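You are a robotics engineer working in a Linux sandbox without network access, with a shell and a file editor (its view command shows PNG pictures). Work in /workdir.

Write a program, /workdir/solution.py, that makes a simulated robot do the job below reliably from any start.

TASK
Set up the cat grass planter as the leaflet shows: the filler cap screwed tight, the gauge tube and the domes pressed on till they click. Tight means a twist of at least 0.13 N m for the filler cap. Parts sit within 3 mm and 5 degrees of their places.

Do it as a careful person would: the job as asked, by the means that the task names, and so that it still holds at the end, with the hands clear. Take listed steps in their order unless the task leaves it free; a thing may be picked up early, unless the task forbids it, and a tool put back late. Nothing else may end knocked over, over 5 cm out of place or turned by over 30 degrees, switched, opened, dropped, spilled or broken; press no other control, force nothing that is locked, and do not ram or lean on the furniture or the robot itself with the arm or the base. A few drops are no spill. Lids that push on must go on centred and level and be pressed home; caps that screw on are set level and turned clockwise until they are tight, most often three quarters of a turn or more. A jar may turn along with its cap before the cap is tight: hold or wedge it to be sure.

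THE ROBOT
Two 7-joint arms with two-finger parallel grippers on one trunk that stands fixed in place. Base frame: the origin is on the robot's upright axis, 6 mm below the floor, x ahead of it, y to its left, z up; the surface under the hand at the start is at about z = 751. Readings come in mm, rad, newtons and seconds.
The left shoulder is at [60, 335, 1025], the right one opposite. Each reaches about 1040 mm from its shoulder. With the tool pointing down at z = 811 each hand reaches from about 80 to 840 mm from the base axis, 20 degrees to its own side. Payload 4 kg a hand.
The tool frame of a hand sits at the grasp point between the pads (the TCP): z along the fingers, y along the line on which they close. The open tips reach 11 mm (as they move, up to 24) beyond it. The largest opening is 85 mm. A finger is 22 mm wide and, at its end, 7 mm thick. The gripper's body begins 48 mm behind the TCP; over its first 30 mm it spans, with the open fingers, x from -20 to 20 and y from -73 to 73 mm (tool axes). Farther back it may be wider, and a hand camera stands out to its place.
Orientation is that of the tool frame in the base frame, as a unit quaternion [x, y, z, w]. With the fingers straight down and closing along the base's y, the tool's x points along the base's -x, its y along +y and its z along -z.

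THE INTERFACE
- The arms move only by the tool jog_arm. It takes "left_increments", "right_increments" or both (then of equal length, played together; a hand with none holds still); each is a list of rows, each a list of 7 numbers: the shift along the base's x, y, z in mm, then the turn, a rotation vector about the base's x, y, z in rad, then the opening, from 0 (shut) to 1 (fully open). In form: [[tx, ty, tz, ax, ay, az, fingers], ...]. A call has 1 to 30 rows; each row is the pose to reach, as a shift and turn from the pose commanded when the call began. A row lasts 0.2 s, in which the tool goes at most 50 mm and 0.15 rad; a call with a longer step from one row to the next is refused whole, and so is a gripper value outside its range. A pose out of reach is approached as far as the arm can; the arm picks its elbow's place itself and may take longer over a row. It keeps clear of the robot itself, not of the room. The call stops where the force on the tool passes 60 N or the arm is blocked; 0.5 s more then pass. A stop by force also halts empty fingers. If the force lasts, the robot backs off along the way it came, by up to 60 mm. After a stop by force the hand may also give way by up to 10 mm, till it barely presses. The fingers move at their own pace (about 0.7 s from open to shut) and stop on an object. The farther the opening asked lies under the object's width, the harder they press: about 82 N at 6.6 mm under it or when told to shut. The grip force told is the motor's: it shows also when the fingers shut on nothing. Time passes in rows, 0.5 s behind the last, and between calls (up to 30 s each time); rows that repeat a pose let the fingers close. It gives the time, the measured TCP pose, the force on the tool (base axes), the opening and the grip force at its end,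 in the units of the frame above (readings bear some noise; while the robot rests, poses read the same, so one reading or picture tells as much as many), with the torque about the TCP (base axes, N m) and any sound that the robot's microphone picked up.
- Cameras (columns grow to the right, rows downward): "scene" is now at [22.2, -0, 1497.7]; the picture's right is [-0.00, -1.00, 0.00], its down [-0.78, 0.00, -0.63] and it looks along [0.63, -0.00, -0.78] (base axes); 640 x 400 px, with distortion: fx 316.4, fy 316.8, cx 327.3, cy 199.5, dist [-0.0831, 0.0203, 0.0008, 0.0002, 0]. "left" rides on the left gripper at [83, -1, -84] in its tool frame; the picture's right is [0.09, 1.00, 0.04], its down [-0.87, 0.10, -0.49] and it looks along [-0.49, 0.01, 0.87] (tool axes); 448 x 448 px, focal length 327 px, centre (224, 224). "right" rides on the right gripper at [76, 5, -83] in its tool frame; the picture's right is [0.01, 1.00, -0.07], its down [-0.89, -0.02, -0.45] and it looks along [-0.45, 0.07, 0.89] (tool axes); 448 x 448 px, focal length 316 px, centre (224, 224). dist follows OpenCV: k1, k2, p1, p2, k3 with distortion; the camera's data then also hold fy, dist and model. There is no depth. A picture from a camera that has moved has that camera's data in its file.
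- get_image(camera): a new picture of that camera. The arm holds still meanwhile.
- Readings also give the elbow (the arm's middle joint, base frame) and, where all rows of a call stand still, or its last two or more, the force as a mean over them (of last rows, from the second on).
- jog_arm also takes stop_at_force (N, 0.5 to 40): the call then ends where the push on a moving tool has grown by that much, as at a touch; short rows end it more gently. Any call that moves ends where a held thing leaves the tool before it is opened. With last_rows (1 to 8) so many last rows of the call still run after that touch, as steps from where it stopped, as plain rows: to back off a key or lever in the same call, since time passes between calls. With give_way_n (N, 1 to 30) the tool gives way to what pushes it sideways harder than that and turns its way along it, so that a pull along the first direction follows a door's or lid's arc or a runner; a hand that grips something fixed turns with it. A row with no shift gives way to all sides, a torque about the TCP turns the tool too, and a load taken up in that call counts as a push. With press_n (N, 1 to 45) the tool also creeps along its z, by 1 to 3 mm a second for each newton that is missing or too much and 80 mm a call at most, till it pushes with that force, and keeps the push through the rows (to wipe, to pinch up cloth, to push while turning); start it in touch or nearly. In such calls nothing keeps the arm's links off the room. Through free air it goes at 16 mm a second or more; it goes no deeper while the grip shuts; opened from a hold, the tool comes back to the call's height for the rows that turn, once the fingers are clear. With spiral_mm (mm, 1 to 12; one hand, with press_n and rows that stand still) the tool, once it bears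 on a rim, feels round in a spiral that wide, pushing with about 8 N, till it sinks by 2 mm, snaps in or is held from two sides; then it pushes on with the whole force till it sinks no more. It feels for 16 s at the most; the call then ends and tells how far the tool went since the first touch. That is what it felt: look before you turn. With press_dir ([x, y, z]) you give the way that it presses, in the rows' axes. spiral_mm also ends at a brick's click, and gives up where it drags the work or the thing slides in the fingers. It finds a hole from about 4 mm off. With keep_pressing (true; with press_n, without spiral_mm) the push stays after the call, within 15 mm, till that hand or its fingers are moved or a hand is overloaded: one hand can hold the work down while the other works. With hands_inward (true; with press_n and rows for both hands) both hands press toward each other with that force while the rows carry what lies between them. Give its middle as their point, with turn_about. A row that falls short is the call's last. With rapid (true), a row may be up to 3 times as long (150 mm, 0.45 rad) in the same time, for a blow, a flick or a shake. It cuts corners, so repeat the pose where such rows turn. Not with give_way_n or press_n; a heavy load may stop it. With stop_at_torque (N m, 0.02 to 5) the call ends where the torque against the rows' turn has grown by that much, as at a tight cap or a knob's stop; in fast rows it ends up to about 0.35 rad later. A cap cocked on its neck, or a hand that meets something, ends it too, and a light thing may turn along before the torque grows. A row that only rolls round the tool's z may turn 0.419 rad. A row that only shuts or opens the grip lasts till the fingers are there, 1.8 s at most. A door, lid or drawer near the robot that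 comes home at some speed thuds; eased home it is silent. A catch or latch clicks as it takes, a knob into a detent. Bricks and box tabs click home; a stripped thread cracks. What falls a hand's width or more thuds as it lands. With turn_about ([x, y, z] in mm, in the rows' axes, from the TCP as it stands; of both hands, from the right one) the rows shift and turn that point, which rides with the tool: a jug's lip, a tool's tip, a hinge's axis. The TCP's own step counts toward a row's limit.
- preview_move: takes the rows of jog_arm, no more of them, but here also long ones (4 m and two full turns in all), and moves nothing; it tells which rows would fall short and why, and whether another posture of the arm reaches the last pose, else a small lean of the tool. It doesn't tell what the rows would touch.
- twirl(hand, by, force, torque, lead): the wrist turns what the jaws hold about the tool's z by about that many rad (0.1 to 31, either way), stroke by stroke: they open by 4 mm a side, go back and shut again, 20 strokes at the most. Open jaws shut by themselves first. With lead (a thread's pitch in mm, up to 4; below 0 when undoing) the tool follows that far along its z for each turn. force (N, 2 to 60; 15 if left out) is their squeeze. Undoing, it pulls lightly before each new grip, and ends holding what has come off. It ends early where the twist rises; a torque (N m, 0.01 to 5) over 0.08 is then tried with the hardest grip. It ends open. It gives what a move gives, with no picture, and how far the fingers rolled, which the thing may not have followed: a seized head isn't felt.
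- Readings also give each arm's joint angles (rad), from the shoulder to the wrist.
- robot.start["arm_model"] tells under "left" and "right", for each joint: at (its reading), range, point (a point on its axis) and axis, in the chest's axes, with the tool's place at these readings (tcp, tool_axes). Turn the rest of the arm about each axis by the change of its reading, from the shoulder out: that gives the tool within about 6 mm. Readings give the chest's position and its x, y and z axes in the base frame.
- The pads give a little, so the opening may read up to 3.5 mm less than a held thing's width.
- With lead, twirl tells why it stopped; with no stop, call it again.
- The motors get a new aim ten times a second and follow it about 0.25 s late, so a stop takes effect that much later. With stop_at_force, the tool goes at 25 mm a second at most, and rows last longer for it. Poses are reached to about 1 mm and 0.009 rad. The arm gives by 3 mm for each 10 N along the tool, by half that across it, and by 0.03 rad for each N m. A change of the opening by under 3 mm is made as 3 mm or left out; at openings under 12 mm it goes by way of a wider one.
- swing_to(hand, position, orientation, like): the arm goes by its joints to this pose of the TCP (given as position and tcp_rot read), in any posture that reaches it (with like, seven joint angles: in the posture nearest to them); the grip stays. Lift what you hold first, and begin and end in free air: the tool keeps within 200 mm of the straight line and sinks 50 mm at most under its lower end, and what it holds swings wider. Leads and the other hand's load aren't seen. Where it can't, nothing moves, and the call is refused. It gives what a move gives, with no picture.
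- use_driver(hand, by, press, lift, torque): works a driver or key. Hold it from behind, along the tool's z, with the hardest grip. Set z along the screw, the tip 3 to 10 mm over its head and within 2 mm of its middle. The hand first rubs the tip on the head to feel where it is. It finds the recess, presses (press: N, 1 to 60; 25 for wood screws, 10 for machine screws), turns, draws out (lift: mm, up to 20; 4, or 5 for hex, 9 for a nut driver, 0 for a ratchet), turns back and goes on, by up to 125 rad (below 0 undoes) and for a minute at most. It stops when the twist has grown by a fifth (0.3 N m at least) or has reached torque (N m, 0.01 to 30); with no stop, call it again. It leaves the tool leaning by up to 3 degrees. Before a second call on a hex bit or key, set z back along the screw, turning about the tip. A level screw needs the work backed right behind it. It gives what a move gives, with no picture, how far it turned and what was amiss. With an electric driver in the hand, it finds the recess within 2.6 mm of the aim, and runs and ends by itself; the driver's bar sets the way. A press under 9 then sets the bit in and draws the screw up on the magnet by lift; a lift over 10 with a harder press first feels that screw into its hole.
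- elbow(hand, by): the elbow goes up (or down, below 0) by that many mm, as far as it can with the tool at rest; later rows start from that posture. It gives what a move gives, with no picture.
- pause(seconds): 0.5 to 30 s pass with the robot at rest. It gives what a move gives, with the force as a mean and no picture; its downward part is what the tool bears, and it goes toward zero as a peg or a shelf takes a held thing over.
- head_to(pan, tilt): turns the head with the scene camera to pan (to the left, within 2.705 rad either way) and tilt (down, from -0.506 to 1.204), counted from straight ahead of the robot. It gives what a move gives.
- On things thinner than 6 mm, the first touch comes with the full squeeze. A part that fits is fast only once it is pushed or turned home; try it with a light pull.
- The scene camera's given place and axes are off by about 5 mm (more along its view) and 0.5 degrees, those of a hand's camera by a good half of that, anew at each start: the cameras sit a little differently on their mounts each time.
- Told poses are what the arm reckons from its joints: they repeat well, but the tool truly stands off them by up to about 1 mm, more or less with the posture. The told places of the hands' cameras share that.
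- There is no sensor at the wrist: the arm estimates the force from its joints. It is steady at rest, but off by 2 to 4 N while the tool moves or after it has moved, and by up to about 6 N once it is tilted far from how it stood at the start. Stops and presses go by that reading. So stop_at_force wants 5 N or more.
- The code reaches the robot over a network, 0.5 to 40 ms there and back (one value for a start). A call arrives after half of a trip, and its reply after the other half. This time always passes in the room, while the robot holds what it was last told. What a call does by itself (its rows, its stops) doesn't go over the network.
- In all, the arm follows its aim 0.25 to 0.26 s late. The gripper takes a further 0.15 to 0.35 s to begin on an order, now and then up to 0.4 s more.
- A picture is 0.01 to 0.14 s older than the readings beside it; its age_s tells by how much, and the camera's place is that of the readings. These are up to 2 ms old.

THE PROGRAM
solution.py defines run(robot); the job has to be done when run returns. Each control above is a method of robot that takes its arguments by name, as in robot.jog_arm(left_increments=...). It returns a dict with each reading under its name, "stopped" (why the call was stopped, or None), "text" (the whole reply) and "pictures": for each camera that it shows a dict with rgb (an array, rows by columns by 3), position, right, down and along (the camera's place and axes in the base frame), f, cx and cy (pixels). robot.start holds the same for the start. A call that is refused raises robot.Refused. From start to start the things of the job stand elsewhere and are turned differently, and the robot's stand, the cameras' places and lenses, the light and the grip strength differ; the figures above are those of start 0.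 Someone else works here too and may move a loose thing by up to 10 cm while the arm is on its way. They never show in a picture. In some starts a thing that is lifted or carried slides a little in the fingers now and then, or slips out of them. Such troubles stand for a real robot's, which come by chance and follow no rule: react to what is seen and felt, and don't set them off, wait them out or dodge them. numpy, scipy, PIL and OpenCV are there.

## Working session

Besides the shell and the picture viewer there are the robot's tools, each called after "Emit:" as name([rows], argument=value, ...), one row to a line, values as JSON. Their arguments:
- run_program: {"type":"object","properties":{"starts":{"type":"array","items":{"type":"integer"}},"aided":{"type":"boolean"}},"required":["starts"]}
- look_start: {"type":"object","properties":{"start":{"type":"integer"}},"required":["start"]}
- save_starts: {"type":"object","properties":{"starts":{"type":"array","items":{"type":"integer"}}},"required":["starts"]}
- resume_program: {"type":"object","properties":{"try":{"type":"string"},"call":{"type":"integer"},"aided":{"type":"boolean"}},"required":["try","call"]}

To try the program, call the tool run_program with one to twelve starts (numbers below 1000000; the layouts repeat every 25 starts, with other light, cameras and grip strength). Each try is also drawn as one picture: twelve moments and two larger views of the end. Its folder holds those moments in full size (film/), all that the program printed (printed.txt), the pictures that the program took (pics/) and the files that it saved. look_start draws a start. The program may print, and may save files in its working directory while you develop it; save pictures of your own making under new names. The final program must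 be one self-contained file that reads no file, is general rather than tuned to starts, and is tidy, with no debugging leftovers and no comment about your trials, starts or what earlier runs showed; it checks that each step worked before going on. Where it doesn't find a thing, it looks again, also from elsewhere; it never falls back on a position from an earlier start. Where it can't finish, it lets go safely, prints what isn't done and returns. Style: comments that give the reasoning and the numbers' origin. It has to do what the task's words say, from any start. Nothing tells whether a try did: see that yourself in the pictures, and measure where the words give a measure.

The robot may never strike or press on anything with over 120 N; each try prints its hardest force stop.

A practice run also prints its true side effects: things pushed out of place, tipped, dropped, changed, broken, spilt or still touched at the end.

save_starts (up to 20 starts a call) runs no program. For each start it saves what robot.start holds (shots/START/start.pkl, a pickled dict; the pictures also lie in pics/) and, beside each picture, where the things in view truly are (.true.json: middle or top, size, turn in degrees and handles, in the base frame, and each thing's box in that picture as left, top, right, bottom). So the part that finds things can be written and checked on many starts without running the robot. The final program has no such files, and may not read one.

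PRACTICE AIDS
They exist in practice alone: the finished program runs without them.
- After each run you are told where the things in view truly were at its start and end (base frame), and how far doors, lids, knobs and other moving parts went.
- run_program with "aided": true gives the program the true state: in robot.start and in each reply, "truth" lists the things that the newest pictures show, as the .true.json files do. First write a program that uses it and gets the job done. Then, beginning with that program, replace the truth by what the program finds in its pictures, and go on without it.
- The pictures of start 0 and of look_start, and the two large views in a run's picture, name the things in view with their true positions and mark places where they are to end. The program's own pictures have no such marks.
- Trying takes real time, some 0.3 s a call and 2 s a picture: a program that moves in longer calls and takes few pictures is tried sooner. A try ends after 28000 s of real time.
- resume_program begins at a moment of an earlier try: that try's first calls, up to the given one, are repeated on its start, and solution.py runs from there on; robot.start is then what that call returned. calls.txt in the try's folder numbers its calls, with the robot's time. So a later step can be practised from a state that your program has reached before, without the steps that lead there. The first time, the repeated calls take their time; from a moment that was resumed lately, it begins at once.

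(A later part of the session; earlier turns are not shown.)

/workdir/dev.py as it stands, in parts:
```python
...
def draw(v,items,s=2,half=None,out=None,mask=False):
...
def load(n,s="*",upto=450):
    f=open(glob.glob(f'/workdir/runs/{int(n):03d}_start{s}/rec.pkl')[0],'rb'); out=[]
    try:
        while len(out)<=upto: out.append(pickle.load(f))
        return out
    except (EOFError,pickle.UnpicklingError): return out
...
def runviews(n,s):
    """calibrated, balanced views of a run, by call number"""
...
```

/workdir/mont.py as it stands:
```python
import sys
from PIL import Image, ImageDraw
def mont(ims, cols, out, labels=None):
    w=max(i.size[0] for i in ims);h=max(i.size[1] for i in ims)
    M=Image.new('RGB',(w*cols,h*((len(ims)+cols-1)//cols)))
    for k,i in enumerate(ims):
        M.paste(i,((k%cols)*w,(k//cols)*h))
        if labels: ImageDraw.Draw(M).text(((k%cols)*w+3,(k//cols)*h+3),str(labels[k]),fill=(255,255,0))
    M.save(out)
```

Emit:
run_program(starts=[335,331,336,337,338,339,340,341,342,343,344,345], aided=true)

```text
start 335: the program ran to its end; ended at 675 s after 324 calls; force stops 0; side effects: none; picture: runs/035_start335/film.png
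truly, at the start (base frame, mm): level float middle [694.0, -149.0, 784.0], turned 123.0 degrees; bamboo deck middle [579.0, 112.0, 759.0], turned 88.0 degrees; seed pot middle [630.0, 325.0, 773.0], turned 58.0 degrees; seeded peat pellet middle [619.0, -139.0, 777.0], turned 156.0 degrees; seed pot middle [731.0, 359.0, 773.0], turned -100.0 degrees; seeded peat pellet middle [562.0, -336.0, 769.0], turned 169.0 degrees; seed pot middle [572.0, 363.0, 773.0], turned 45.0 degrees; seeded peat pellet middle [679.0, -224.0, 777.0], turned -75.0 degrees; filler cap middle [544.0, 309.0, 753.0], turned 100.0 degrees; gauge tube middle [657.0, -303.0, 757.0], turned 61.0 degrees; sprouting dome middle [704.0, 435.0, 761.0], turned -29.0 degrees; sprouting dome middle [538.0, 451.0, 761.0], turned 24.0 degrees; sprouting dome middle [549.0, -268.0, 761.0], turned -133.0 degrees; grass trough middle [698.0, 94.0, 775.0], turned -89.0 degrees; planter work board middle [698.0, 94.0, 746.0], turned -89.0 degrees
truly, at the end (base frame, mm): level float middle [700.0, -19.0, 792.0], turned 136.0 degrees; bamboo deck middle [700.0, 95.0, 814.0], turned -89.0 degrees; seed pot middle [699.0, 157.0, 807.0], turned -43.0 degrees; seeded peat pellet middle [699.0, 158.0, 815.0], turned 155.0 degrees; seed pot middle [700.0, 96.0, 807.0], turned -146.0 degrees; seeded peat pellet middle [702.0, 32.0, 815.0], turned -71.0 degrees; seed pot middle [702.0, 33.0, 807.0], turned -75.0 degrees; seeded peat pellet middle [700.0, 95.0, 815.0], turned -75.0 degrees; filler cap middle [699.0, 212.0, 827.0], turned -5.0 degrees; gauge tube middle [702.0, -19.0, 836.0], turned -117.0 degrees; sprouting dome middle [699.0, 157.0, 848.0], turned -59.0 degrees; sprouting dome middle [702.0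, 33.0, 848.0], turned 54.0 degrees; sprouting dome middle [700.0, 96.0, 848.0], turned -179.0 degrees
The planter is set up.

start 331: the program ran to its end; ended at 994 s after 479 calls; force stops 0; side effects: none; picture: runs/035_start331/film.png
truly, at the start (base frame, mm): level float middle [670.0, -379.0, 801.0], turned 36.0 degrees; bamboo deck middle [586.0, -132.0, 776.0], turned 92.0 degrees; seed pot middle [593.0, 132.0, 790.0], turned -25.0 degrees; seeded peat pellet middle [519.0, -330.0, 794.0], turned 67.0 degrees; seed pot middle [740.0, 170.0, 790.0], turned -169.0 degrees; seeded peat pellet middle [510.0, -497.0, 794.0], turned -93.0 degrees; seed pot middle [795.0, 236.0, 790.0], turned -138.0 degrees; seeded peat pellet middle [560.0, -397.0, 794.0], turned 122.0 degrees; filler cap middle [623.0, 261.0, 770.0], turned -52.0 degrees; gauge tube middle [502.0, -562.0, 766.0], turned -127.0 degrees; sprouting dome middle [613.0, 187.0, 778.0], turned -92.0 degrees; sprouting dome middle [757.0, 59.0, 778.0], turned 125.0 degrees; sprouting dome middle [689.0, -454.0, 778.0], turned 160.0 degrees; grass trough middle [710.0, -135.0, 792.0], turned -99.0 degrees; planter work board middle [710.0, -135.0, 763.0], turned -99.0 degrees
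truly, at the end (base frame, mm): level float middle [694.0, -246.0, 809.0], turned 49.0 degrees; bamboo deck middle [713.0, -133.0, 831.0], turned -99.0 degrees; seed pot middle [724.0, -72.0, 824.0], turned -54.0 degrees; seeded peat pellet middle [703.0, -194.0, 832.0], turned 27.0 degrees; seed pot middle [712.0, -133.0, 824.0], turned 102.0 degrees; seeded peat pellet middle [723.0, -72.0, 832.0], turned -123.0 degrees; seed pot middle [703.0, -194.0, 824.0], turned -83.0 degrees; seeded peat pellet middle [713.0, -132.0, 832.0], turned 102.0 degrees; filler cap middle [732.0, -18.0, 844.0], turned -141.0 degrees; gauge tube middle [695.0, -246.0, 853.0], turned 15.0 degrees; sprouting dome middle [724.0, -72.0, 865.0], turned -107.0 degrees; sprouting dome middle [703.0, -194.0, 865.0], turned 123.0 degrees; sprouting dome middle [712.0, -133.0, 865.0], turned -138.0 degrees; tea towel middle [576.0, 672.0, 890.0], its own corners [[429.0, 810.0, 888.0], [430.0, 806.0, 890.0], [437.0, 806.0, 891.0], [441.0, 805.0, 893.0]], 27% lying open; ironing board middle [477.0, 686.0, 446.0], turned -9.0 degrees
orange pot: it slipped out of the fingers
The planter is set up.

start 336: the program ran to its end; ended at 848 s after 392 calls; force stops 0; side effects: none; picture: runs/035_start336/film.png
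truly, at the start (base frame, mm): level float middle [699.0, -172.0, 796.0], turned 125.0 degrees; bamboo deck middle [623.0, 44.0, 771.0], turned 88.0 degrees; seed pot middle [700.0, 239.0, 785.0], turned 175.0 degrees; seeded peat pellet middle [734.0, -188.0, 789.0], turned -142.0 degrees; seed pot middle [817.0, 250.0, 785.0], turned 33.0 degrees; seeded peat pellet middle [695.0, -296.0, 789.0], turned 95.0 degrees; seed pot middle [692.0, 319.0, 785.0], turned 3.0 degrees; seeded peat pellet middle [630.0, -377.0, 789.0], turned -46.0 degrees; filler cap middle [744.0, 384.0, 765.0], turned -102.0 degrees; gauge tube middle [549.0, -374.0, 769.0], turned 153.0 degrees; sprouting dome middle [626.0, 295.0, 773.0], turned -145.0 degrees; sprouting dome middle [677.0, 413.0, 773.0], turned -100.0 degrees; sprouting dome middle [583.0, -224.0, 773.0], turned -146.0 degrees
truly, at the end (base frame, mm): level float middle [729.0, -103.0, 804.0], turned 154.0 degrees; bamboo deck middle [746.0, 10.0, 826.0], turned -98.0 degrees; seed pot middle [754.0, 72.0, 819.0], turned 175.0 degrees; seeded peat pellet middle [753.0, 72.0, 827.0], turned -157.0 degrees; seed pot middle [745.0, 10.0, 819.0], turned -57.0 degrees; seeded peat pellet middle [745.0, 10.0, 827.0], turned 139.0 degrees; seed pot middle [737.0, -51.0, 819.0], turned 4.0 degrees; seeded peat pellet middle [738.0, -51.0, 827.0], turned 60.0 degrees; filler cap middle [762.0, 126.0, 839.0], turned -163.0 degrees; gauge tube middle [729.0, -102.0, 848.0], turned 116.0 degrees; sprouting dome middle [737.0, -51.0, 860.0], turned 96.0 degrees; sprouting dome middle [754.0, 72.0, 860.0], turned -71.0 degrees; sprouting dome middle [745.0, 10.0, 860.0], turned 153.0 degrees
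The planter is set up.

start 337: the program ran to its end; ended at 586 s after 293 calls; force stops 0; side effects: none; picture: runs/035_start337/film.png
truly, at the start (base frame, mm): level float middle [587.0, -55.0, 791.0], turned -144.0 degrees; bamboo deck middle [559.0, 234.0, 766.0], turned -67.0 degrees; seed pot middle [514.0, 599.0, 780.0], turned -122.0 degrees; seeded peat pellet middle [708.0, 66.0, 784.0], turned 31.0 degrees; seed pot middle [627.0, 673.0, 780.0], turned -44.0 degrees; seeded peat pellet middle [767.0, -60.0, 784.0], turned 103.0 degrees; seed pot middle [545.0, 478.0, 780.0], turned -67.0 degrees; seeded peat pellet middle [739.0, -90.0, 784.0], turned 132.0 degrees; filler cap middle [563.0, 576.0, 760.0], turned 25.0 degrees; gauge tube middle [618.0, -31.0, 769.0], turned -42.0 degrees; sprouting dome middle [657.0, 550.0, 768.0], turned -143.0 degrees; sprouting dome middle [433.0, 649.0, 768.0], turned 147.0 degrees; sprouting dome middle [625.0, -90.0, 768.0], turned -124.0 degrees; grass trough middle [672.0, 290.0, 782.0], turned -76.0 degrees; planter work board middle [672.0, 290.0, 753.0], turned -76.0 degrees
truly, at the end (base frame, mm): level float middle [700.0, 180.0, 799.0], turned -129.0 degrees; bamboo deck middle [674.0, 290.0, 821.0], turned -76.0 degrees; seed pot middle [659.0, 349.0, 814.0], turned 178.0 degrees; seeded peat pellet middle [659.0, 349.0, 822.0], turned 59.0 degrees; seed pot middle [675.0, 290.0, 814.0], turned -103.0 degrees; seeded peat pellet middle [689.0, 228.0, 822.0], turned 88.0 degrees; seed pot middle [689.0, 229.0, 814.0], turned -112.0 degrees; seeded peat pellet middle [675.0, 289.0, 822.0], turned 162.0 degrees; filler cap middle [645.0, 403.0, 834.0], turned 54.0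 degrees; gauge tube middle [701.0, 179.0, 843.0], turned -11.0 degrees; sprouting dome middle [659.0, 349.0, 855.0], turned -159.0 degrees; sprouting dome middle [689.0, 229.0, 855.0], turned 71.0 degrees; sprouting dome middle [675.0, 290.0, 855.0], turned -125.0 degrees; grass trough middle [673.0, 290.0, 782.0], turned -76.0 degrees
The planter is set up.

start 338: the program ran to its end; ended at 620 s after 304 calls; force stops 0; side effects: none; picture: runs/035_start338/film.png
truly, at the start (base frame, mm): level float middle [617.0, -81.0, 798.0], turned 104.0 degrees; bamboo deck middle [571.0, 97.0, 773.0], turned 91.0 degrees; seed pot middle [530.0, 296.0, 787.0], turned -79.0 degrees; seeded peat pellet middle [774.0, -83.0, 791.0], turned 2.0 degrees; seed pot middle [601.0, 462.0, 787.0], turned 142.0 degrees; seeded peat pellet middle [784.0, -162.0, 791.0], turned 11.0 degrees; seed pot middle [703.0, 331.0, 787.0], turned -20.0 degrees; seeded peat pellet middle [638.0, -182.0, 791.0], turned -48.0 degrees; filler cap middle [709.0, 444.0, 767.0], turned -144.0 degrees; gauge tube middle [600.0, -297.0, 771.0], turned -27.0 degrees; sprouting dome middle [547.0, 421.0, 775.0], turned -163.0 degrees; sprouting dome middle [536.0, 494.0, 775.0], turned -70.0 degrees; sprouting dome middle [780.0, -255.0, 775.0], turned 39.0 degrees; grass trough middle [702.0, 115.0, 789.0], turned -83.0 degrees; planter work board middle [702.0, 115.0, 760.0], turned -83.0 degrees
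truly, at the end (base frame, mm): level float middle [717.0, 2.0, 806.0], turned 89.0 degrees; bamboo deck middle [704.0, 115.0, 828.0], turned -83.0 degrees; seed pot middle [697.0, 177.0, 821.0], turned -49.0 degrees; seeded peat pellet middle [697.0, 177.0, 829.0], turned 63.0 degrees; seed pot middle [705.0, 115.0, 821.0], turned 123.0 degrees; seeded peat pellet middle [704.0, 116.0, 829.0], turned 55.0 degrees; seed pot middle [712.0, 54.0, 821.0], turned -16.0 degrees; seeded peat pellet middle [712.0, 54.0, 829.0], turned -37.0 degrees; filler cap middle [689.0, 231.0, 841.0], turned -177.0 degrees; gauge tube middle [718.0, 2.0, 851.0], turned -132.0 degrees; sprouting dome middle [705.0, 115.0, 863.0], turned 61.0 degrees; sprouting dome middle [697.0, 177.0, 863.0], turned -81.0 degrees; sprouting dome middle [712.0, 54.0, 863.0], turned 143.0 degrees
dome on the yellow pot: it slipped out of the fingers
The planter is set up.

start 339: the program ran to its end; ended at 730 s after 342 calls; force stops 0; side effects: none; picture: runs/035_start339/film.png
truly, at the start (base frame, mm): level float middle [700.0, -147.0, 786.0], turned 50.0 degrees; bamboo deck middle [577.0, 140.0, 761.0], turned -99.0 degrees; seed pot middle [742.0, 455.0, 775.0], turned -119.0 degrees; seeded peat pellet middle [725.0, -81.0, 779.0], turned -2.0 degrees; seed pot middle [790.0, 366.0, 775.0], turned -155.0 degrees; seeded peat pellet middle [626.0, -156.0, 779.0], turned -3.0 degrees; seed pot middle [712.0, 342.0, 775.0], turned 150.0 degrees; seeded peat pellet middle [737.0, -286.0, 779.0], turned -48.0 degrees; filler cap middle [605.0, 476.0, 755.0], turned 86.0 degrees; gauge tube middle [574.0, -152.0, 759.0], turned -75.0 degrees; sprouting dome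 middle [554.0, 390.0, 760.0], turned -111.0 degrees; sprouting dome middle [756.0, 519.0, 763.0], turned -73.0 degrees; sprouting dome middle [584.0, -231.0, 763.0], turned -85.0 degrees; grass trough middle [735.0, 111.0, 777.0], turned -91.0 degrees; planter work board middle [735.0, 111.0, 748.0], turned -91.0 degrees
truly, at the end (base frame, mm): level float middle [734.0, -4.0, 794.0], turned 95.0 degrees; bamboo deck middle [738.0, 110.0, 816.0], turned -91.0 degrees; seed pot middle [740.0, 171.0, 809.0], turned -179.0 degrees; seeded peat pellet middle [736.0, 110.0, 817.0], turned -48.0 degrees; seed pot middle [737.0, 109.0, 809.0], turned 129.0 degrees; seeded peat pellet middle [740.0, 171.0, 817.0], turned 27.0 degrees; seed pot middle [736.0, 48.0, 809.0], turned 59.0 degrees; seeded peat pellet middle [736.0, 48.0, 817.0], turned 56.0 degrees; filler cap middle [740.0, 227.0, 829.0], turned 115.0 degrees; gauge tube middle [735.0, -4.0, 838.0], turned -153.0 degrees; sprouting dome middle [736.0, 48.0, 850.0], turned 69.0 degrees; sprouting dome middle [737.0, 109.0, 850.0], turned -179.0 degrees; sprouting dome middle [740.0, 171.0, 850.0], turned -54.0 degrees
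The planter is set up.

start 340: the program ran to its end; ended at 701 s after 333 calls; force stops 0; side effects: none; picture: runs/035_start340/film.png
truly, at the start (base frame, mm): level float middle [624.0, -86.0, 798.0], turned 12.0 degrees; bamboo deck middle [550.0, 135.0, 773.0], turned 100.0 degrees; seed pot middle [620.0, 534.0, 788.0], turned -14.0 degrees; seeded peat pellet middle [740.0, -20.0, 792.0], turned 107.0 degrees; seed pot middle [579.0, 436.0, 788.0], turned 105.0 degrees; seeded peat pellet middle [701.0, -155.0, 792.0], turned 131.0 degrees; seed pot middle [592.0, 340.0, 788.0], turned 21.0 degrees; seeded peat pellet middle [746.0, -261.0, 784.0], turned -75.0 degrees; filler cap middle [473.0, 398.0, 767.0], turned -158.0 degrees; gauge tube middle [629.0, -155.0, 771.0], turned -43.0 degrees; sprouting dome middle [559.0, 507.0, 776.0], turned 142.0 degrees; sprouting dome middle [471.0, 498.0, 776.0], turned -54.0 degrees; sprouting dome middle [599.0, -231.0, 776.0], turned 72.0 degrees; grass trough middle [678.0, 162.0, 789.0], turned -80.0 degrees; planter work board middle [678.0, 162.0, 760.0], turned -80.0 degrees
truly, at the end (base frame, mm): level float middle [692.0, 49.0, 806.0], turned 10.0 degrees; bamboo deck middle [676.0, 162.0, 828.0], turned -82.0 degrees; seed pot middle [666.0, 223.0, 822.0], turned -75.0 degrees; seeded peat pellet middle [666.0, 224.0, 830.0], turned 106.0 degrees; seed pot middle [677.0, 161.0, 822.0], turned 1.0 degrees; seeded peat pellet middle [677.0, 161.0, 830.0], turned 133.0 degrees; seed pot middle [685.0, 101.0, 822.0], turned 20.0 degrees; seeded peat pellet middle [686.0, 101.0, 830.0], turned 46.0 degrees; filler cap middle [659.0, 277.0, 842.0], turned -55.0 degrees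; gauge tube middle [692.0, 49.0, 851.0], turned -92.0 degrees; sprouting dome middle [666.0, 223.0, 863.0], turned 112.0 degrees; sprouting dome middle [677.0, 161.0, 863.0], turned 156.0 degrees; sprouting dome middle [685.0, 101.0, 863.0], turned 27.0 degrees
The planter is set up.

start 341: the program ran to its end; ended at 604 s after 304 calls; force stops 0; side effects: none; picture: runs/035_start341/film.png
truly, at the start (base frame, mm): level float middle [551.0, -113.0, 797.0], turned 30.0 degrees; bamboo deck middle [573.0, 164.0, 772.0], turned -82.0 degrees; seed pot middle [677.0, 393.0, 787.0], turned -144.0 degrees; seeded peat pellet middle [722.0, -69.0, 791.0], turned 57.0 degrees; seed pot middle [721.0, 510.0, 787.0], turned 116.0 degrees; seeded peat pellet middle [689.0, -149.0, 791.0], turned 159.0 degrees; seed pot middle [764.0, 356.0, 787.0], turned 143.0 degrees; seeded peat pellet middle [722.0, -233.0, 791.0], turned -130.0 degrees; filler cap middle [652.0, 529.0, 766.0], turned 145.0 degrees; gauge tube middle [588.0, -164.0, 776.0], turned -102.0 degrees; sprouting dome middle [591.0, 450.0, 775.0], turned 119.0 degrees; sprouting dome middle [784.0, 415.0, 775.0], turned -58.0 degrees; sprouting dome middle [684.0, -269.0, 775.0], turned -164.0 degrees; grass trough middle [723.0, 122.0, 788.0], turned -94.0 degrees
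truly, at the end (base frame, mm): level float middle [716.0, 8.0, 805.0], turned 14.0 degrees; bamboo deck middle [725.0, 121.0, 827.0], turned -94.0 degrees; seed pot middle [730.0, 183.0, 821.0], turned 157.0 degrees; seeded peat pellet middle [725.0, 122.0, 829.0], turned 41.0 degrees; seed pot middle [726.0, 122.0, 821.0], turned 71.0 degrees; seeded peat pellet middle [730.0, 182.0, 829.0], turned -157.0 degrees; seed pot middle [721.0, 60.0, 821.0], turned 54.0 degrees; seeded peat pellet middle [721.0, 60.0, 829.0], turned -129.0 degrees; filler cap middle [733.0, 238.0, 841.0], turned 115.0 degrees; gauge tube middle [717.0, 8.0, 850.0], turned -72.0 degrees; sprouting dome middle [726.0, 122.0, 862.0], turned 119.0 degrees; sprouting dome middle [730.0, 183.0, 862.0], turned -58.0 degrees; sprouting dome middle [721.0, 60.0, 862.0], turned -73.0 degrees
The planter is set up.

start 342: the program ran to its end; ended at 789 s after 371 calls; force stops 0; side effects: none; picture: runs/035_start342/film.png
truly, at the start (base frame, mm): level float middle [582.0, -74.0, 790.0], turned -47.0 degrees; bamboo deck middle [617.0, 100.0, 765.0], turned 99.0 degrees; seed pot middle [722.0, 503.0, 780.0], turned 160.0 degrees; seeded peat pellet middle [580.0, -115.0, 784.0], turned 50.0 degrees; seed pot middle [685.0, 315.0, 780.0], turned 178.0 degrees; seeded peat pellet middle [711.0, -200.0, 784.0], turned 74.0 degrees; seed pot middle [736.0, 442.0, 780.0], turned 105.0 degrees; seeded peat pellet middle [673.0, -264.0, 784.0], turned -112.0 degrees; filler cap middle [741.0, 348.0, 759.0], turned 4.0 degrees; gauge tube middle [768.0, -221.0, 763.0], turned -54.0 degrees; sprouting dome middle [612.0, 411.0, 768.0], turned 115.0 degrees; sprouting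 dome middle [604.0, 329.0, 768.0], turned 135.0 degrees; sprouting dome middle [613.0, -316.0, 764.0], turned 139.0 degrees; grass trough middle [745.0, 113.0, 781.0], turned -91.0 degrees; planter work board middle [745.0, 113.0, 752.0], turned -91.0 degrees
truly, at the end (base frame, mm): level float middle [745.0, -1.0, 798.0], turned 0.0 degrees; bamboo deck middle [749.0, 113.0, 820.0], turned -91.0 degrees; seed pot middle [751.0, 175.0, 814.0], turned 146.0 degrees; seeded peat pellet middle [751.0, 175.0, 822.0], turned 52.0 degrees; seed pot middle [749.0, 114.0, 814.0], turned 88.0 degrees; seeded peat pellet middle [748.0, 51.0, 822.0], turned 74.0 degrees; seed pot middle [748.0, 51.0, 814.0], turned 11.0 degrees; seeded peat pellet middle [750.0, 114.0, 822.0], turned -37.0 degrees; filler cap middle [751.0, 230.0, 833.0], turned -27.0 degrees; gauge tube middle [747.0, -1.0, 843.0], turned -109.0 degrees; sprouting dome middle [751.0, 175.0, 855.0], turned 145.0 degrees; sprouting dome middle [749.0, 114.0, 855.0], turned 152.0 degrees; sprouting dome middle [748.0, 51.0, 855.0], turned -26.0 degrees
The planter is set up.

start 343: the program ran to its end; ended at 802 s after 373 calls; force stops 0; side effects: none; picture: runs/035_start343/film.png
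truly, at the start (base frame, mm): level float middle [593.0, -230.0, 801.0], turned -121.0 degrees; bamboo deck middle [590.0, -31.0, 776.0], turned 71.0 degrees; seed pot middle [718.0, 213.0, 791.0], turned -133.0 degrees; seeded peat pellet middle [477.0, -297.0, 795.0], turned 153.0 degrees; seed pot middle [643.0, 313.0, 791.0], turned 38.0 degrees; seeded peat pellet middle [671.0, -379.0, 795.0], turned 31.0 degrees; seed pot middle [829.0, 280.0, 791.0], turned 71.0 degrees; seeded peat pellet middle [465.0, -415.0, 795.0], turned -58.0 degrees; filler cap middle [781.0, 213.0, 770.0], turned 65.0 degrees; gauge tube middle [666.0, -434.0, 774.0], turned 15.0 degrees; sprouting dome middle [761.0, 310.0, 779.0], turned -120.0 degrees; sprouting dome middle [601.0, 173.0, 779.0], turned 160.0 degrees; sprouting dome middle [523.0, -296.0, 779.0], turned -122.0 degrees; grass trough middle [701.0, -72.0, 792.0], turned -103.0 degrees; planter work board middle [701.0, -72.0, 763.0], turned -103.0 degrees
truly, at the end (base frame, mm): level float middle [676.0, -183.0, 809.0], turned -91.0 degrees; bamboo deck middle [703.0, -72.0, 831.0], turned -103.0 degrees; seed pot middle [718.0, -11.0, 825.0], turned -147.0 degrees; seeded peat pellet middle [718.0, -10.0, 833.0], turned -177.0 degrees; seed pot middle [704.0, -72.0, 825.0], turned 22.0 degrees; seeded peat pellet middle [704.0, -71.0, 833.0], turned 46.0 degrees; seed pot middle [690.0, -133.0, 825.0], turned -19.0 degrees; seeded peat pellet middle [690.0, -133.0, 833.0], turned -104.0 degrees; filler cap middle [730.0, 42.0, 845.0], turned 35.0 degrees; gauge tube middle [677.0, -183.0, 854.0], turned 137.0 degrees; sprouting dome middle [690.0, -133.0, 866.0], turned 120.0 degrees; sprouting dome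 middle [718.0, -11.0, 866.0], turned 146.0 degrees; sprouting dome middle [704.0, -72.0, 866.0], turned -17.0 degrees; tea towel middle [625.0, 743.0, 891.0], its own corners [[488.0, 891.0, 889.0], [489.0, 887.0, 890.0], [496.0, 886.0, 892.0], [500.0, 885.0, 894.0]], 27% lying open; ironing board middle [528.0, 764.0, 447.0], turned -13.0 degrees
The planter is set up.

start 344: the program ran to its end; ended at 668 s after 318 calls; force stops 0; side effects: none; picture: runs/035_start344/film.png
truly, at the start (base frame, mm): level float middle [602.0, -148.0, 800.0], turned 133.0 degrees; bamboo deck middle [594.0, 88.0, 775.0], turned 84.0 degrees; seed pot middle [721.0, 464.0, 789.0], turned 149.0 degrees; seeded peat pellet middle [723.0, -141.0, 793.0], turned 120.0 degrees; seed pot middle [680.0, 396.0, 789.0], turned 144.0 degrees; seeded peat pellet middle [729.0, -250.0, 793.0], turned 41.0 degrees; seed pot middle [577.0, 310.0, 789.0], turned -121.0 degrees; seeded peat pellet middle [689.0, -169.0, 793.0], turned -7.0 degrees; filler cap middle [752.0, 334.0, 769.0], turned 104.0 degrees; gauge tube middle [590.0, -299.0, 773.0], turned 146.0 degrees; sprouting dome middle [552.0, 400.0, 777.0], turned -164.0 degrees; sprouting dome middle [598.0, 474.0, 777.0], turned 57.0 degrees; sprouting dome middle [561.0, -233.0, 777.0], turned 97.0 degrees; grass trough middle [709.0, 94.0, 791.0], turned -92.0 degrees; planter work board middle [709.0, 94.0, 762.0], turned -92.0 degrees
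truly, at the end (base frame, mm): level float middle [705.0, -20.0, 808.0], turned 147.0 degrees; bamboo deck middle [711.0, 94.0, 830.0], turned -92.0 degrees; seed pot middle [713.0, 156.0, 823.0], turned 88.0 degrees; seeded peat pellet middle [712.0, 95.0, 831.0], turned 120.0 degrees; seed pot middle [711.0, 94.0, 823.0], turned 99.0 degrees; seeded peat pellet middle [709.0, 34.0, 831.0], turned 114.0 degrees; seed pot middle [709.0, 33.0, 823.0], turned 119.0 degrees; seeded peat pellet middle [713.0, 157.0, 831.0], turned -37.0 degrees; filler cap middle [715.0, 211.0, 843.0], turned 89.0 degrees; gauge tube middle [706.0, -20.0, 852.0], turned -118.0 degrees; sprouting dome middle [709.0, 33.0, 864.0], turned 46.0 degrees; sprouting dome middle [711.0, 94.0, 864.0], turned 57.0 degrees; sprouting dome middle [713.0, 156.0, 864.0], turned 127.0 degrees
The planter is set up.

start 345: the program ran to its end; ended at 1417 s after 653 calls; force stops 0; side effects: none; picture: runs/035_start345/film.png
truly, at the start (base frame, mm): level float middle [719.0, -304.0, 788.0], turned -69.0 degrees; bamboo deck middle [576.0, -124.0, 763.0], turned 90.0 degrees; seed pot middle [722.0, 112.0, 778.0], turned -128.0 degrees; seeded peat pellet middle [717.0, -381.0, 782.0], turned -162.0 degrees; seed pot middle [701.0, 269.0, 778.0], turned 25.0 degrees; seeded peat pellet middle [606.0, -488.0, 782.0], turned 25.0 degrees; seed pot middle [791.0, 211.0, 778.0], turned 149.0 degrees; seeded peat pellet middle [533.0, -518.0, 774.0], turned 60.0 degrees; filler cap middle [553.0, 101.0, 755.0], turned -78.0 degrees; gauge tube middle [680.0, -509.0, 761.0], turned 76.0 degrees; sprouting dome middle [573.0, 165.0, 766.0], turned -84.0 degrees; sprouting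 dome middle [594.0, 316.0, 763.0], turned -62.0 degrees; sprouting dome middle [526.0, -434.0, 766.0], turned -78.0 degrees; grass trough middle [706.0, -114.0, 779.0], turned -97.0 degrees; planter work board middle [706.0, -114.0, 750.0], turned -97.0 degrees
truly, at the end (base frame, mm): bamboo deck middle [708.0, -114.0, 818.0], turned -97.0 degrees; seed pot middle [715.0, -53.0, 812.0], turned -128.0 degrees; seeded peat pellet middle [715.0, -53.0, 820.0], turned -163.0 degrees; seed pot middle [708.0, -114.0, 812.0], turned -80.0 degrees; seeded peat pellet middle [709.0, -114.0, 820.0], turned 86.0 degrees; seed pot middle [699.0, -176.0, 812.0], turned 134.0 degrees; seeded peat pellet middle [699.0, -176.0, 820.0], turned -166.0 degrees; filler cap middle [723.0, 2.0, 831.0], turned -146.0 degrees; gauge tube middle [693.0, -227.0, 841.0], turned -135.0 degrees; sprouting dome middle [715.0, -53.0, 853.0], turned -99.0 degrees; sprouting dome middle [586.0, -99.0, 766.0], turned -178.0 degrees; sprouting dome middle [708.0, -114.0, 853.0], turned 57.0 degrees; tea towel middle [549.0, 689.0, 878.0], its own corners [[398.0, 823.0, 876.0], [400.0, 818.0, 877.0], [406.0, 819.0, 879.0], [411.0, 818.0, 881.0]], 27% lying open; ironing board middle [450.0, 700.0, 434.0], turned -7.0 degrees
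dome on the orange pot: the planter isn't to be seen
dome on the orange pot: the planter isn't to be seen
dome on the orange pot: the planter isn't to be seen
dome on the orange pot: the planter isn't to be seen
dome on the orange pot: the planter isn't to be seen
dome on the orange pot: the planter isn't to be seen
Not done: dome on the orange pot
```

```bash
cd /workdir && python3 an.py 35 | cut -c1-150 | head -90; grep -E "base|==" runs/035_start345/log.txt | cut -c1-100 | head -70
```

```text
runs/035_start331 {'gauge tube': 3, 'orange pot': 5}
  survey: [31] examined tube [966.91 435.21 771.47] lean 0 to 70 q 0.04
  gauge tube: [152] examined tube [964.99 441.97 765.75] lean 90 to 172 q 0.04
  gauge tube: [220] inserted [ 0.87 0.4 12.85] [0.8 0.6 1.6]
  orange pot: [284] reply: stopped in row 4 (left hand): the held thing left the tool; the commanded pose is now the measured one None
  orange pot: [284] TROUBLE orange pot it slipped out of the fingers
  orange pot: [301] hold [-0.59 -0.02 -0.09] 1.5 0.63 q 0.90
  dome on the orange pot: [456] inserted [ 0.68 -1.21 2.7 ] [-0.7 -2. -0.1]
  dome on the orange pot: [461] inserted [-0.47 -0.43 8.06] [ 0.4 -0.6 0.4]
runs/035_start335 {'yellow pot': 2}
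  gauge tube: [127] base [ 3.79 -2.95 -0.15] -0.77 q 0.91
  yellow pot: [146] glance pot [-0.04 0.81 0. ] q 0.00
runs/035_start336 {'survey': 1, 'deck': 2, 'gauge tube': 2}
  gauge tube: [190] inserted [ 0.52 0.03 14.35] [-0.7 1.4 2.1]
  gauge tube: [211] hold [ 0.7 -0.09 4.3 ] 16.2 0.48 q 0.87
runs/035_start337 {}
  dome on the green pot: [269] inserted [ 0.19 -0.36 2.77] [-0.7 0. 1.9]
runs/035_start338 {'dome on the yellow pot': 2}
  green pot: [168] inserted [ 0.88 -0.35 4.47] [1.5 1.3 1. ]
  pellet in the yellow pot: [200] inserted [ 0.76 1.02 -2.63] [-0.6 1.2 -0.8]
  pellet in the yellow pot: [203] base [ 1.97 0.13 -0.19] 0.59 q 0.41
  pellet in the green pot: [212] hold [-1.36 0.06 2.07] 0.4 0.75 q 0.92
  dome on the yellow pot: [243] reply: stopped in row 14 (left hand): the held thing left the tool; the commanded pose is now the measured one None
  dome on the yellow pot: [243] TROUBLE dome on the yellow pot it slipped out of the fingers
runs/035_start339 {'gauge tube': 2, 'dome on the orange pot': 2}

runs/035_start340 {'gauge tube': 2}

runs/035_start341 {}

runs/035_start342 {'gauge tube': 2, 'dome on the orange pot': 2}
  orange pot: [227] inserted [ 0.18 0.1 -2.71] [ 0.3 -0.5 -0.1]
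  pellet in the orange pot: [279] hold [-0.84 -0.05 2.68] -16.4 0.46 q 0.85
runs/035_start343 {'gauge tube': 3}
  gauge tube: [153] inserted [ 0.27 0.62 15.55] [-1.9 1.2 3.4]
  gauge tube: [186] glance tube [2.98 1.13 0.03] q 0.67
runs/035_start344 {'gauge tube': 2}
  gauge tube: [138] inserted [ 0.7 0.85 13.89] [2.3 0.8 3.5]
  pellet in the yellow pot: [237] centre pellet [ 0.36 0.28 -0. ] q 0.34
runs/035_start345 {'filler cap': 2, 'gauge tube': 7, 'dome on the orange pot': 9}
  gauge tube: [192] inserted [ 0.3 0.52 12.93] [-1.9 -2.9 1.5]
  gauge tube: [207] glance tube [-0.08 0.25 -0. ] q -0.00
  gauge tube: [223] hold [1.11 0.03 2.97] 16.0 0.49 q 0.88
  gauge tube: [226] inserted [ 0.87 -0.25 12.15] [-1.2 -1.3 1.3]
  gauge tube: [236] examined tube [585.93 -99.2 766.75] lean 180 to 159 q 0.42
  gauge tube: [243] glance tube [-0.01 0.45 -0.01] q 0.35
  gauge tube: [266] inserted [ 0.88 -1.27 13.24] [ 0.7 -0.9 -0.4]
  dome on the orange pot: [469] inserted [ 0.63 -0.27 10.91] [0.4 0.7 0.3]
  dome on the orange pot: [474] inserted [ 0.76 -0.42 9.65] [ 0.1 1.1 -0.4]
  dome on the orange pot: [479] inserted [ 0.33 -0.38 10.63] [1.1 1. 0. ]
  dome on the orange pot: [502] inserted [ 0.56 -0.65 10.98] [ 1.3 1.1 -0.5]
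  dome on the orange pot: [504] centre pot [-0.14 -0.25 0. ] q 0.28
  dome on the orange pot: [507] inserted [ 0.98 -1.1 8.28] [-0.4 1.7 -0.8]
  dome on the orange pot: [509] base [ 0.47 5.38 -0.04] 0.08 q 0.29
  dome on the orange pot: [511] base [ 1.69 -4.27 0.01] -0.42 q 0.29
  dome on the orange pot: [513] base [-1.72 -2.32 -0.03] 0.01 q 0.40
  dome on the orange pot: [515] base [ 4.52 17.52 0.04] 0.25 q 0.25
  dome on the orange pot: [515] centre pot [ 0.14 -0.3 0. ] q 0.17
  dome on the orange pot: [518] inserted [ 0.36 0.35 10.89] [-0.4 0.2 -1.3]
  dome on the orange pot: [552] base [0.3 2.09 0. ] -0.01 q 0.26
  dome on the orange pot: [554] base [ 2.22 -0.64 0.05] -1.28 q 0.32
  dome on the orange pot: [556] base [ 0.61 -1.08 0.02] -0.15 q 0.29
  dome on the orange pot: [556] TROUBLE dome on the orange pot the planter isn't to be seen
  dome on the orange pot: [570] base [-0.77 0.3 -0.03] 0.04 q 0.26
  dome on the orange pot: [572] base [ 1.74 -0.93 0.04] -0.50 q 0.34
  dome on the orange pot: [574] base [ 1.42 -0.5 -0. ] 1.58 q 0.29
  dome on the orange pot: [574] TROUBLE dome on the orange pot the planter isn't to be seen
  dome on the orange pot: [588] base [-0.12 2.03 0.04] 0.16 q 0.25
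  dome on the orange pot: [590] base [ 0.32 -0.84 0.01] 0.10 q 0.26
  dome on the orange pot: [592] base [ 1.74 -4.18 -0.03] 1.54 q 0.29
  dome on the orange pot: [592] TROUBLE dome on the orange pot the planter isn't to be seen
  dome on the orange pot: [606] base [-0.82 3.04 -0.03] 0.47 q 0.27
  dome on the orange pot: [608] base [ 2.19 -0.61 0.06] -1.45 q 0.30
  dome on the orange pot: [610] base [ 1.98 -4.16 -0.02] 1.72 q 0.26
  dome on the orange pot: [610] TROUBLE dome on the orange pot the planter isn't to be seen
  dome on the orange pot: [624] base [-0.67 3.01 -0.03] 0.57 q 0.26
  dome on the orange pot: [626] base [ 1.6 -0.72 0.04] -0.37 q 0.33
  dome on the orange pot: [628] base [ 1.58 -1.09 0. ] -0.43 q 0.30
  dome on the orange pot: [628] TROUBLE dome on the orange pot the planter isn't to be seen
  dome on the orange pot: [642] base [-0.73 0.39 -0.03] 0.09 q 0.26
  dome on the orange pot: [644] base [ 1.58 -0.77 0.03] -0.43 q 0.34
  dome on the orange pot: [646] base [ 0.32 -1.02 0.03] 0.42 q 0.28
  dome on the orange pot: [646] TROUBLE dome on the orange pot the planter isn't to be seen
[25] == float
[34] base [ 0.03 -0.38  0.06] -0.10 q 0.83
[40] base [-0.21 -0.12 -0.01] 0.10 q 0.76
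[40] == deck
[50] base [0.22 0.55 0.06] -0.05 q 0.91
[56] == filler cap
[87] base [-0.32 -0.24 -0.64] 0.05 q 0.94
[96] base [ 0.02  0.76 -0.21] -0.17 q 0.91
[156] == gauge tube
[189] base [ 0.71  0.27 -0.06] -0.33 q 0.88
[223] base [-0.08 -0.25  0.02] 0.00 q 0.87
[263] base [-0.38  0.78 -0.05] 0.06 q 0.85
[288] base [ 0.51 -0.42 -0.23] 0.21 q 0.91
[297] base [ 0.83 -0.68 -0.26] -0.07 q 0.93
[301] == yellow pot
[310] base [-0.77 -0.47 -0.21] 0.11 q 0.77
[316] base [ 0.05  0.16 -0.22] -0.08 q 0.76
[316] == green pot
[327] base [-0.11  0.5  -0.19] 0.02 q 0.78
[333] base [ 0.46  0.22 -0.23] 0.03 q 0.65
[333] == orange pot
[342] base [-0.31 -0.64 -0.19] 0.09 q 0.70
[348] base [0.18 0.15 0.04] -0.25 q 0.79
[348] == pellet in the yellow pot
[363] base [ 0.04  0.   -0.52] 0.04 q 0.73
[369] base [ 0.27 -0.18 -0.15] 0.12 q 0.56
[369] == pellet in the green pot
[378] base [ 0.14  0.37 -0.28] -0.22 q 0.59
[384] base [0.62 0.25 0.01] 0.37 q 0.49
[384] == pellet in the orange pot
[394] base [-0.63 -0.5  -0.33] -0.30 q 0.58
[400] base [0.52 0.62 0.19] 0.37 q 0.47
[400] == dome on the yellow pot
[421] base [ 0.17 -0.61 -0.45] 0.14 q 0.54
[428] base [ 0.09  0.06 -0.37] -0.10 q 0.52
[433] == dome on the green pot
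[443] base [-0.32 -0.17 -0.41] 0.04 q 0.54
[450] base [ 0.28 -0.01 -0.28] 0.07 q 0.52
[454] == dome on the orange pot
[466] base [-0.26  0.94  0.07] -0.30 q 0.57
[471] base [-0.35 -0.62 -0.05] -0.09 q 0.60
[476] base [-0.29  0.2  -0.1 ] 0.02 q 0.62
[499] base [ 0.35  0.53 -0.06] 0.07 q 0.52
[504] base [ 0.32  1.82 -0.15] -0.15 q 0.53
[509] base [ 0.47  5.38 -0.04] 0.08 q 0.29
[511] base [ 1.69 -4.27  0.01] -0.42 q 0.29
[513] base [-1.72 -2.32 -0.03] 0.01 q 0.40
[515] base [ 4.52 17.52  0.04] 0.25 q 0.25
[552] base [0.3  2.09 0.  ] -0.01 q 0.26
[554] base [ 2.22 -0.64  0.05] -1.28 q 0.32
[556] base [ 0.61 -1.08  0.02] -0.15 q 0.29
[570] base [-0.77  0.3  -0.03] 0.04 q 0.26
[572] base [ 1.74 -0.93  0.04] -0.50 q 0.34
[574] base [ 1.42 -0.5  -0.  ] 1.58 q 0.29
[588] base [-0.12  2.03  0.04] 0.16 q 0.25
[590] base [ 0.32 -0.84  0.01] 0.10 q 0.26
[592] base [ 1.74 -4.18 -0.03] 1.54 q 0.29
[606] base [-0.82  3.04 -0.03] 0.47 q 0.27
[608] base [ 2.19 -0.61  0.06] -1.45 q 0.30
[610] base [ 1.98 -4.16 -0.02] 1.72 q 0.26
[624] base [-0.67  3.01 -0.03] 0.57 q 0.26
[626] base [ 1.6  -0.72  0.04] -0.37 q 0.33
[628] base [ 1.58 -1.09  0.  ] -0.43 q 0.30
[642] base [-0.73  0.39 -0.03] 0.09 q 0.26
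[644] base [ 1.58 -0.77  0.03] -0.43 q 0.34
[646] base [ 0.32 -1.02  0.03] 0.42 q 0.28
```

```bash
cd /workdir && awk -F'[][]' '$2>=454 && $2<=552' runs/035_start345/log.txt | cut -c1-150; cat > t52.py <<'E'
from dev2 import *
import dev
dev.load.__defaults__=("*",560)
V,T,C=runviews(35,345)
ks=[k for k in V if 454<k<=556]
print(ks)
for k in ks:
    v=V[k]
    print(k,v.cam,[(t['name'][-5:],t['centre'],t.get('tilt')) for t in v.truth or [] if t['name'] in('sprouting dome','seed pot','seeded peat pellet','bamboo deck') and (t['centre'][1]<-150 or t['name']=='bamboo deck')])
mont([draw(V[k],[],out=448) for k in (458,461,466,471,499,504,509,511,513) if k in V],3,'o.png')
E
python3 t52.py
```

```text
[454] == dome on the orange pot
[458] plan left dome 1.1 True [75. 30.] 59.8 [-60.  30.] at [592.86 317.76 765.41] lean 0 to 106
[461] glance dome [-0.42 -0.25 -0.01] q 0.65
[463] grip [0.38 0.3  0.7 ] 45.5 40.5
[466] hold [ 1.   -0.34  1.3 ] -0.3 0.38 q 0.41
[466] hold [-0.15 -0.22  2.88] -2.0 0.37 q 0.56
[466] hold [-1.83 -0.19  3.16] -15.1 0.15 q 0.54
[466] base [-0.26  0.94  0.07] -0.30 q 0.57
[466] centre pot [ 0.26 -0.05  0.  ] q 0.47
[469] inserted [ 0.63 -0.27 10.91] [0.4 0.7 0.3]
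[471] hold [ 1.03 -0.07  1.33] -0.1 0.57 q 0.59
[471] hold [ 0.35 -0.05  2.52] -0.4 0.79 q 0.63
[471] hold [-1.62  0.05  3.15] -14.4 0.67 q 0.54
[471] base [-0.35 -0.62 -0.05] -0.09 q 0.60
[471] centre pot [ 0.21 -0.08  0.  ] q 0.49
[474] inserted [ 0.76 -0.42  9.65] [ 0.1  1.1 -0.4]
[476] hold [ 0.91 -0.24  1.33] -0.2 0.54 q 0.56
[476] hold [ 0.23 -0.21  2.56] -0.4 -0.47 q 0.58
[476] hold [-0.08 -0.2   3.03] -0.4 -0.69 q 0.58
[476] base [-0.29  0.2  -0.1 ] 0.02 q 0.62
[476] centre pot [ 0.2   0.35 -0.  ] q 0.54
[479] inserted [ 0.33 -0.38 10.63] [1.1 1.  0. ]
[482] hold [-0.18  0.09 -0.04] -0.2 0.37 q 0.37
[482] hold [-4.87 -0.06 10.47] 2.5 0.15 q 0.48
[482] hold [-6.   -0.06 11.99] 1.3 0.18 q 0.57
[483] set down [ 0.04 -0.54 -0.43] lean 180
[489] examine [0.7  0.7  0.73 0.56 0.69 0.74 0.72 0.77 0.75 0.76 0.76 0.77] [0, 1, 0, 0, 0, 1, 1, 1, 1, 1]
[489] examined dome [591.9  319.01 765.79] lean 0 to 139 q 0.70
[491] plan left dome 1.0 True [75. 30.] 59.8 [-60.  30.] at [592.46 317.85 765.62] lean 0 to 91
[494] glance dome [-1.28  0.09 -0.  ] q 0.62
[496] grip [0.28 0.01 0.09] 45.5 38.8
[499] hold [ 0.5  -0.23  1.14] -0.1 0.52 q 0.54
[499] hold [-0.3  -0.14  2.5 ] -0.6 0.36 q 0.53
[499] hold [-0.55 -0.19  2.81] -0.3 0.31 q 0.59
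[499] base [ 0.35  0.53 -0.06] 0.07 q 0.52
[499] centre pot [ 0.09  0.73 -0.  ] q 0.40
[502] inserted [ 0.56 -0.65 10.98] [ 1.3  1.1 -0.5]
[504] hold [ 0.57 -0.19  1.08] -0.1 0.46 q 0.48
[504] hold [-0.5  -0.16  2.91] -0.3 0.78 q 0.63
[504] hold [-0.73 -0.15  3.23] -0.2 1.00 q 0.65
[504] base [ 0.32  1.82 -0.15] -0.15 q 0.53
[504] centre pot [-0.14 -0.25  0.  ] q 0.28
[507] inserted [ 0.98 -1.1   8.28] [-0.4  1.7 -0.8]
[509] hold [ 0.46 -0.25  1.15] -0.1 0.54 q 0.56
[509] hold [-0.42 -0.23  2.55] -0.2 -0.41 q 0.63
[509] hold [-0.73 -0.23  3.03] -0.2 -0.61 q 0.66
[509] base [ 0.47  5.38 -0.04] 0.08 q 0.29
[511] hold [ 0.61 -0.09  0.98] -0.2 0.43 q 0.45
[511] hold [-0.49  0.04  2.42] -1.7 0.37 q 0.55
[511] hold [-0.58 -0.04  2.61] -1.5 0.22 q 0.52
[511] base [ 1.69 -4.27  0.01] -0.42 q 0.29
[513] hold [-0.51  0.05 -0.11] -0.2 0.41 q 0.42
[513] hold [-2.95  0.    4.05] -1.5 0.33 q 0.55
[513] hold [-3.89 -0.08  4.47] -7.8 0.15 q 0.54
[513] base [-1.72 -2.32 -0.03] 0.01 q 0.40
[515] hold [ 0.56 -0.27  1.16] -0.1 0.48 q 0.50
[515] hold [-0.45 -0.26  2.8 ] -0.1 -0.43 q 0.61
[515] hold [-0.71 -0.27  3.18] -0.1 -0.63 q 0.64
[515] base [ 4.52 17.52  0.04] 0.25 q 0.25
[515] centre pot [ 0.14 -0.3   0.  ] q 0.17
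[518] inserted [ 0.36  0.35 10.89] [-0.4  0.2 -1.3]
[521] hold [-0.49  0.15 -0.18] -0.1 0.39 q 0.40
[521] hold [-5.65 -0.05 10.47] 1.5 0.14 q 0.46
[521] hold [-6.86 -0.05 12.45] 1.2 0.17 q 0.56
[522] set down [-0.23  0.6  -0.18] lean 180
[528] examine [0.68 0.55 0.72 0.55 0.67 0.72 0.73 0.76 0.76 0.75 0.74 0.76] [0, 1, 0, 1, 0, 1, 1, 1, 1, 1]
[528] examined dome [592.9  318.05 760.1 ] lean 9 to 150 q 0.69
[530] plan left dome 4.7 False [-31.  -7.] 59.8 [-150.  -16.] at [592.69 318.45 760.22] lean 9 to 149
[533] glance dome [-0.36  0.02  0.15] q 0.67
[535] grip [-0.12  0.17  0.86] 45.3 32.5
[538] hold [-0.81  0.15 -0.3 ] -0.1 0.40 q 0.41
[538] hold [-0.13  0.07 -1.59] -2.8 0.14 q 0.33
[538] hold [-0.36  0.06 -0.4 ] -6.8 0.03 q 0.38
[539] set down [ 0.38 -0.05  0.84] lean 0
[545] plan right dome 0.5 True [75. 10.] 59.8 [30. 10.] at [584.39 -96.73 765.84] lean 0 to -66
[548] glance dome [-0.65  0.13  0.01] q 0.65
[550] grip [ 0.35  0.2  -0.18] 43.9 23.8
[552] hold [-0.36  0.13  0.04] -0.1 0.57 q 0.58
[552] hold [-0.21  0.12 -0.04] -0.8 0.46 q 0.59
[552] hold [-0.14  0.15 -0.11] -0.9 0.33 q 0.58
[552] base [0.3  2.09 0.  ] -0.01 q 0.26
[458, 461, 466, 471, 476, 482, 487, 489, 491, 494, 499, 504, 509, 511, 513, 515, 521, 526, 528, 530, 533, 538, 545, 548, 552, 554, 556]
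458 left [(' deck', [708.0, -114.0, 818.0], 0), ('d pot', [700.0, -175.0, 812.0], 0), ('ellet', [700.0, -174.0, 820.0], 0)]
461 left [(' deck', [708.0, -114.0, 818.0], 0), ('d pot', [700.0, -175.0, 812.0], 0), ('ellet', [700.0, -174.0, 820.0], 0)]
466 left [(' deck', [708.0, -114.0, 818.0], 0), ('d pot', [700.0, -175.0, 812.0], 0), ('ellet', [700.0, -174.0, 820.0], 0)]
471 left [(' deck', [708.0, -114.0, 818.0], 0), ('d pot', [700.0, -175.0, 812.0], 0), ('ellet', [700.0, -175.0, 820.0], 0)]
476 left [(' deck', [708.0, -114.0, 818.0], 0), ('d pot', [700.0, -176.0, 812.0], 0), ('ellet', [700.0, -175.0, 820.0], 0)]
482 left [(' deck', [708.0, -114.0, 818.0], 0), ('d pot', [700.0, -176.0, 812.0], 0), ('ellet', [700.0, -176.0, 820.0], 0)]
487 left [(' deck', [708.0, -114.0, 818.0], 0), ('d pot', [700.0, -176.0, 812.0], 0), ('ellet', [700.0, -176.0, 820.0], 0)]
489 left [(' deck', [708.0, -114.0, 818.0], 0), ('d pot', [700.0, -176.0, 812.0], 0), ('ellet', [700.0, -176.0, 820.0], 0)]
491 left [(' deck', [708.0, -114.0, 818.0], 0), ('d pot', [700.0, -176.0, 812.0], 0), ('ellet', [700.0, -176.0, 820.0], 0)]
494 left [(' deck', [708.0, -114.0, 818.0], 0), ('d pot', [700.0, -176.0, 812.0], 0), ('ellet', [700.0, -176.0, 820.0], 0)]
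499 left [(' deck', [708.0, -114.0, 818.0], 0), ('d pot', [700.0, -176.0, 812.0], 0), ('ellet', [700.0, -176.0, 820.0], 0)]
504 left [(' deck', [708.0, -114.0, 818.0], 0), ('d pot', [700.0, -176.0, 812.0], 0), ('ellet', [700.0, -176.0, 820.0], 0)]
509 left [(' deck', [708.0, -114.0, 818.0], 0), ('d pot', [699.0, -175.0, 812.0], 0), ('ellet', [700.0, -175.0, 820.0], 0)]
511 left [(' deck', [708.0, -114.0, 818.0], 0), ('d pot', [699.0, -175.0, 812.0], 0), ('ellet', [700.0, -175.0, 820.0], 0)]
513 left [(' deck', [708.0, -114.0, 818.0], 0), ('d pot', [699.0, -175.0, 812.0], 0), ('ellet', [700.0, -175.0, 820.0], 0)]
515 left [(' deck', [708.0, -114.0, 818.0], 0), ('d pot', [699.0, -175.0, 812.0], 0), ('ellet', [700.0, -175.0, 820.0], 0)]
521 left [(' deck', [708.0, -114.0, 818.0], 0), ('d pot', [699.0, -176.0, 812.0], 0), ('ellet', [698.0, -176.0, 820.0], 0)]
526 left [(' deck', [708.0, -114.0, 818.0], 0), ('d pot', [699.0, -176.0, 812.0], 0), ('ellet', [699.0, -176.0, 820.0], 0)]
528 left [(' deck', [708.0, -114.0, 818.0], 0), ('d pot', [699.0, -176.0, 812.0], 0), ('ellet', [699.0, -176.0, 820.0], 0)]
530 left [(' deck', [708.0, -114.0, 818.0], 0), ('d pot', [699.0, -176.0, 812.0], 0), ('ellet', [699.0, -176.0, 820.0], 0)]
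533 left [(' deck', [708.0, -114.0, 818.0], 0), ('d pot', [699.0, -176.0, 812.0], 0), ('ellet', [699.0, -176.0, 820.0], 0)]
538 left [(' deck', [708.0, -114.0, 818.0], 0), ('d pot', [699.0, -176.0, 812.0], 0), ('ellet', [699.0, -176.0, 820.0], 0)]
545 right [(' deck', [708.0, -114.0, 818.0], 0), ('d pot', [699.0, -176.0, 812.0], 0), ('ellet', [699.0, -176.0, 820.0], 0)]
548 right [(' deck', [708.0, -114.0, 818.0], 0), ('d pot', [699.0, -176.0, 812.0], 0), ('ellet', [699.0, -176.0, 820.0], 0)]
552 right [(' deck', [708.0, -114.0, 818.0], 0), ('d pot', [699.0, -176.0, 812.0], 0), ('ellet', [699.0, -176.0, 820.0], 0), (' dome', [675.0, -195.0, 905.0], 1)]
554 right [(' deck', [708.0, -114.0, 818.0], 0), ('d pot', [699.0, -176.0, 812.0], 0), ('ellet', [699.0, -176.0, 820.0], 0)]
556 right [(' deck', [708.0, -114.0, 818.0], 0), ('d pot', [699.0, -176.0, 812.0], 0), ('ellet', [699.0, -176.0, 820.0], 0), (' dome', [688.0, -162.0, 1062.0], 5)]
```

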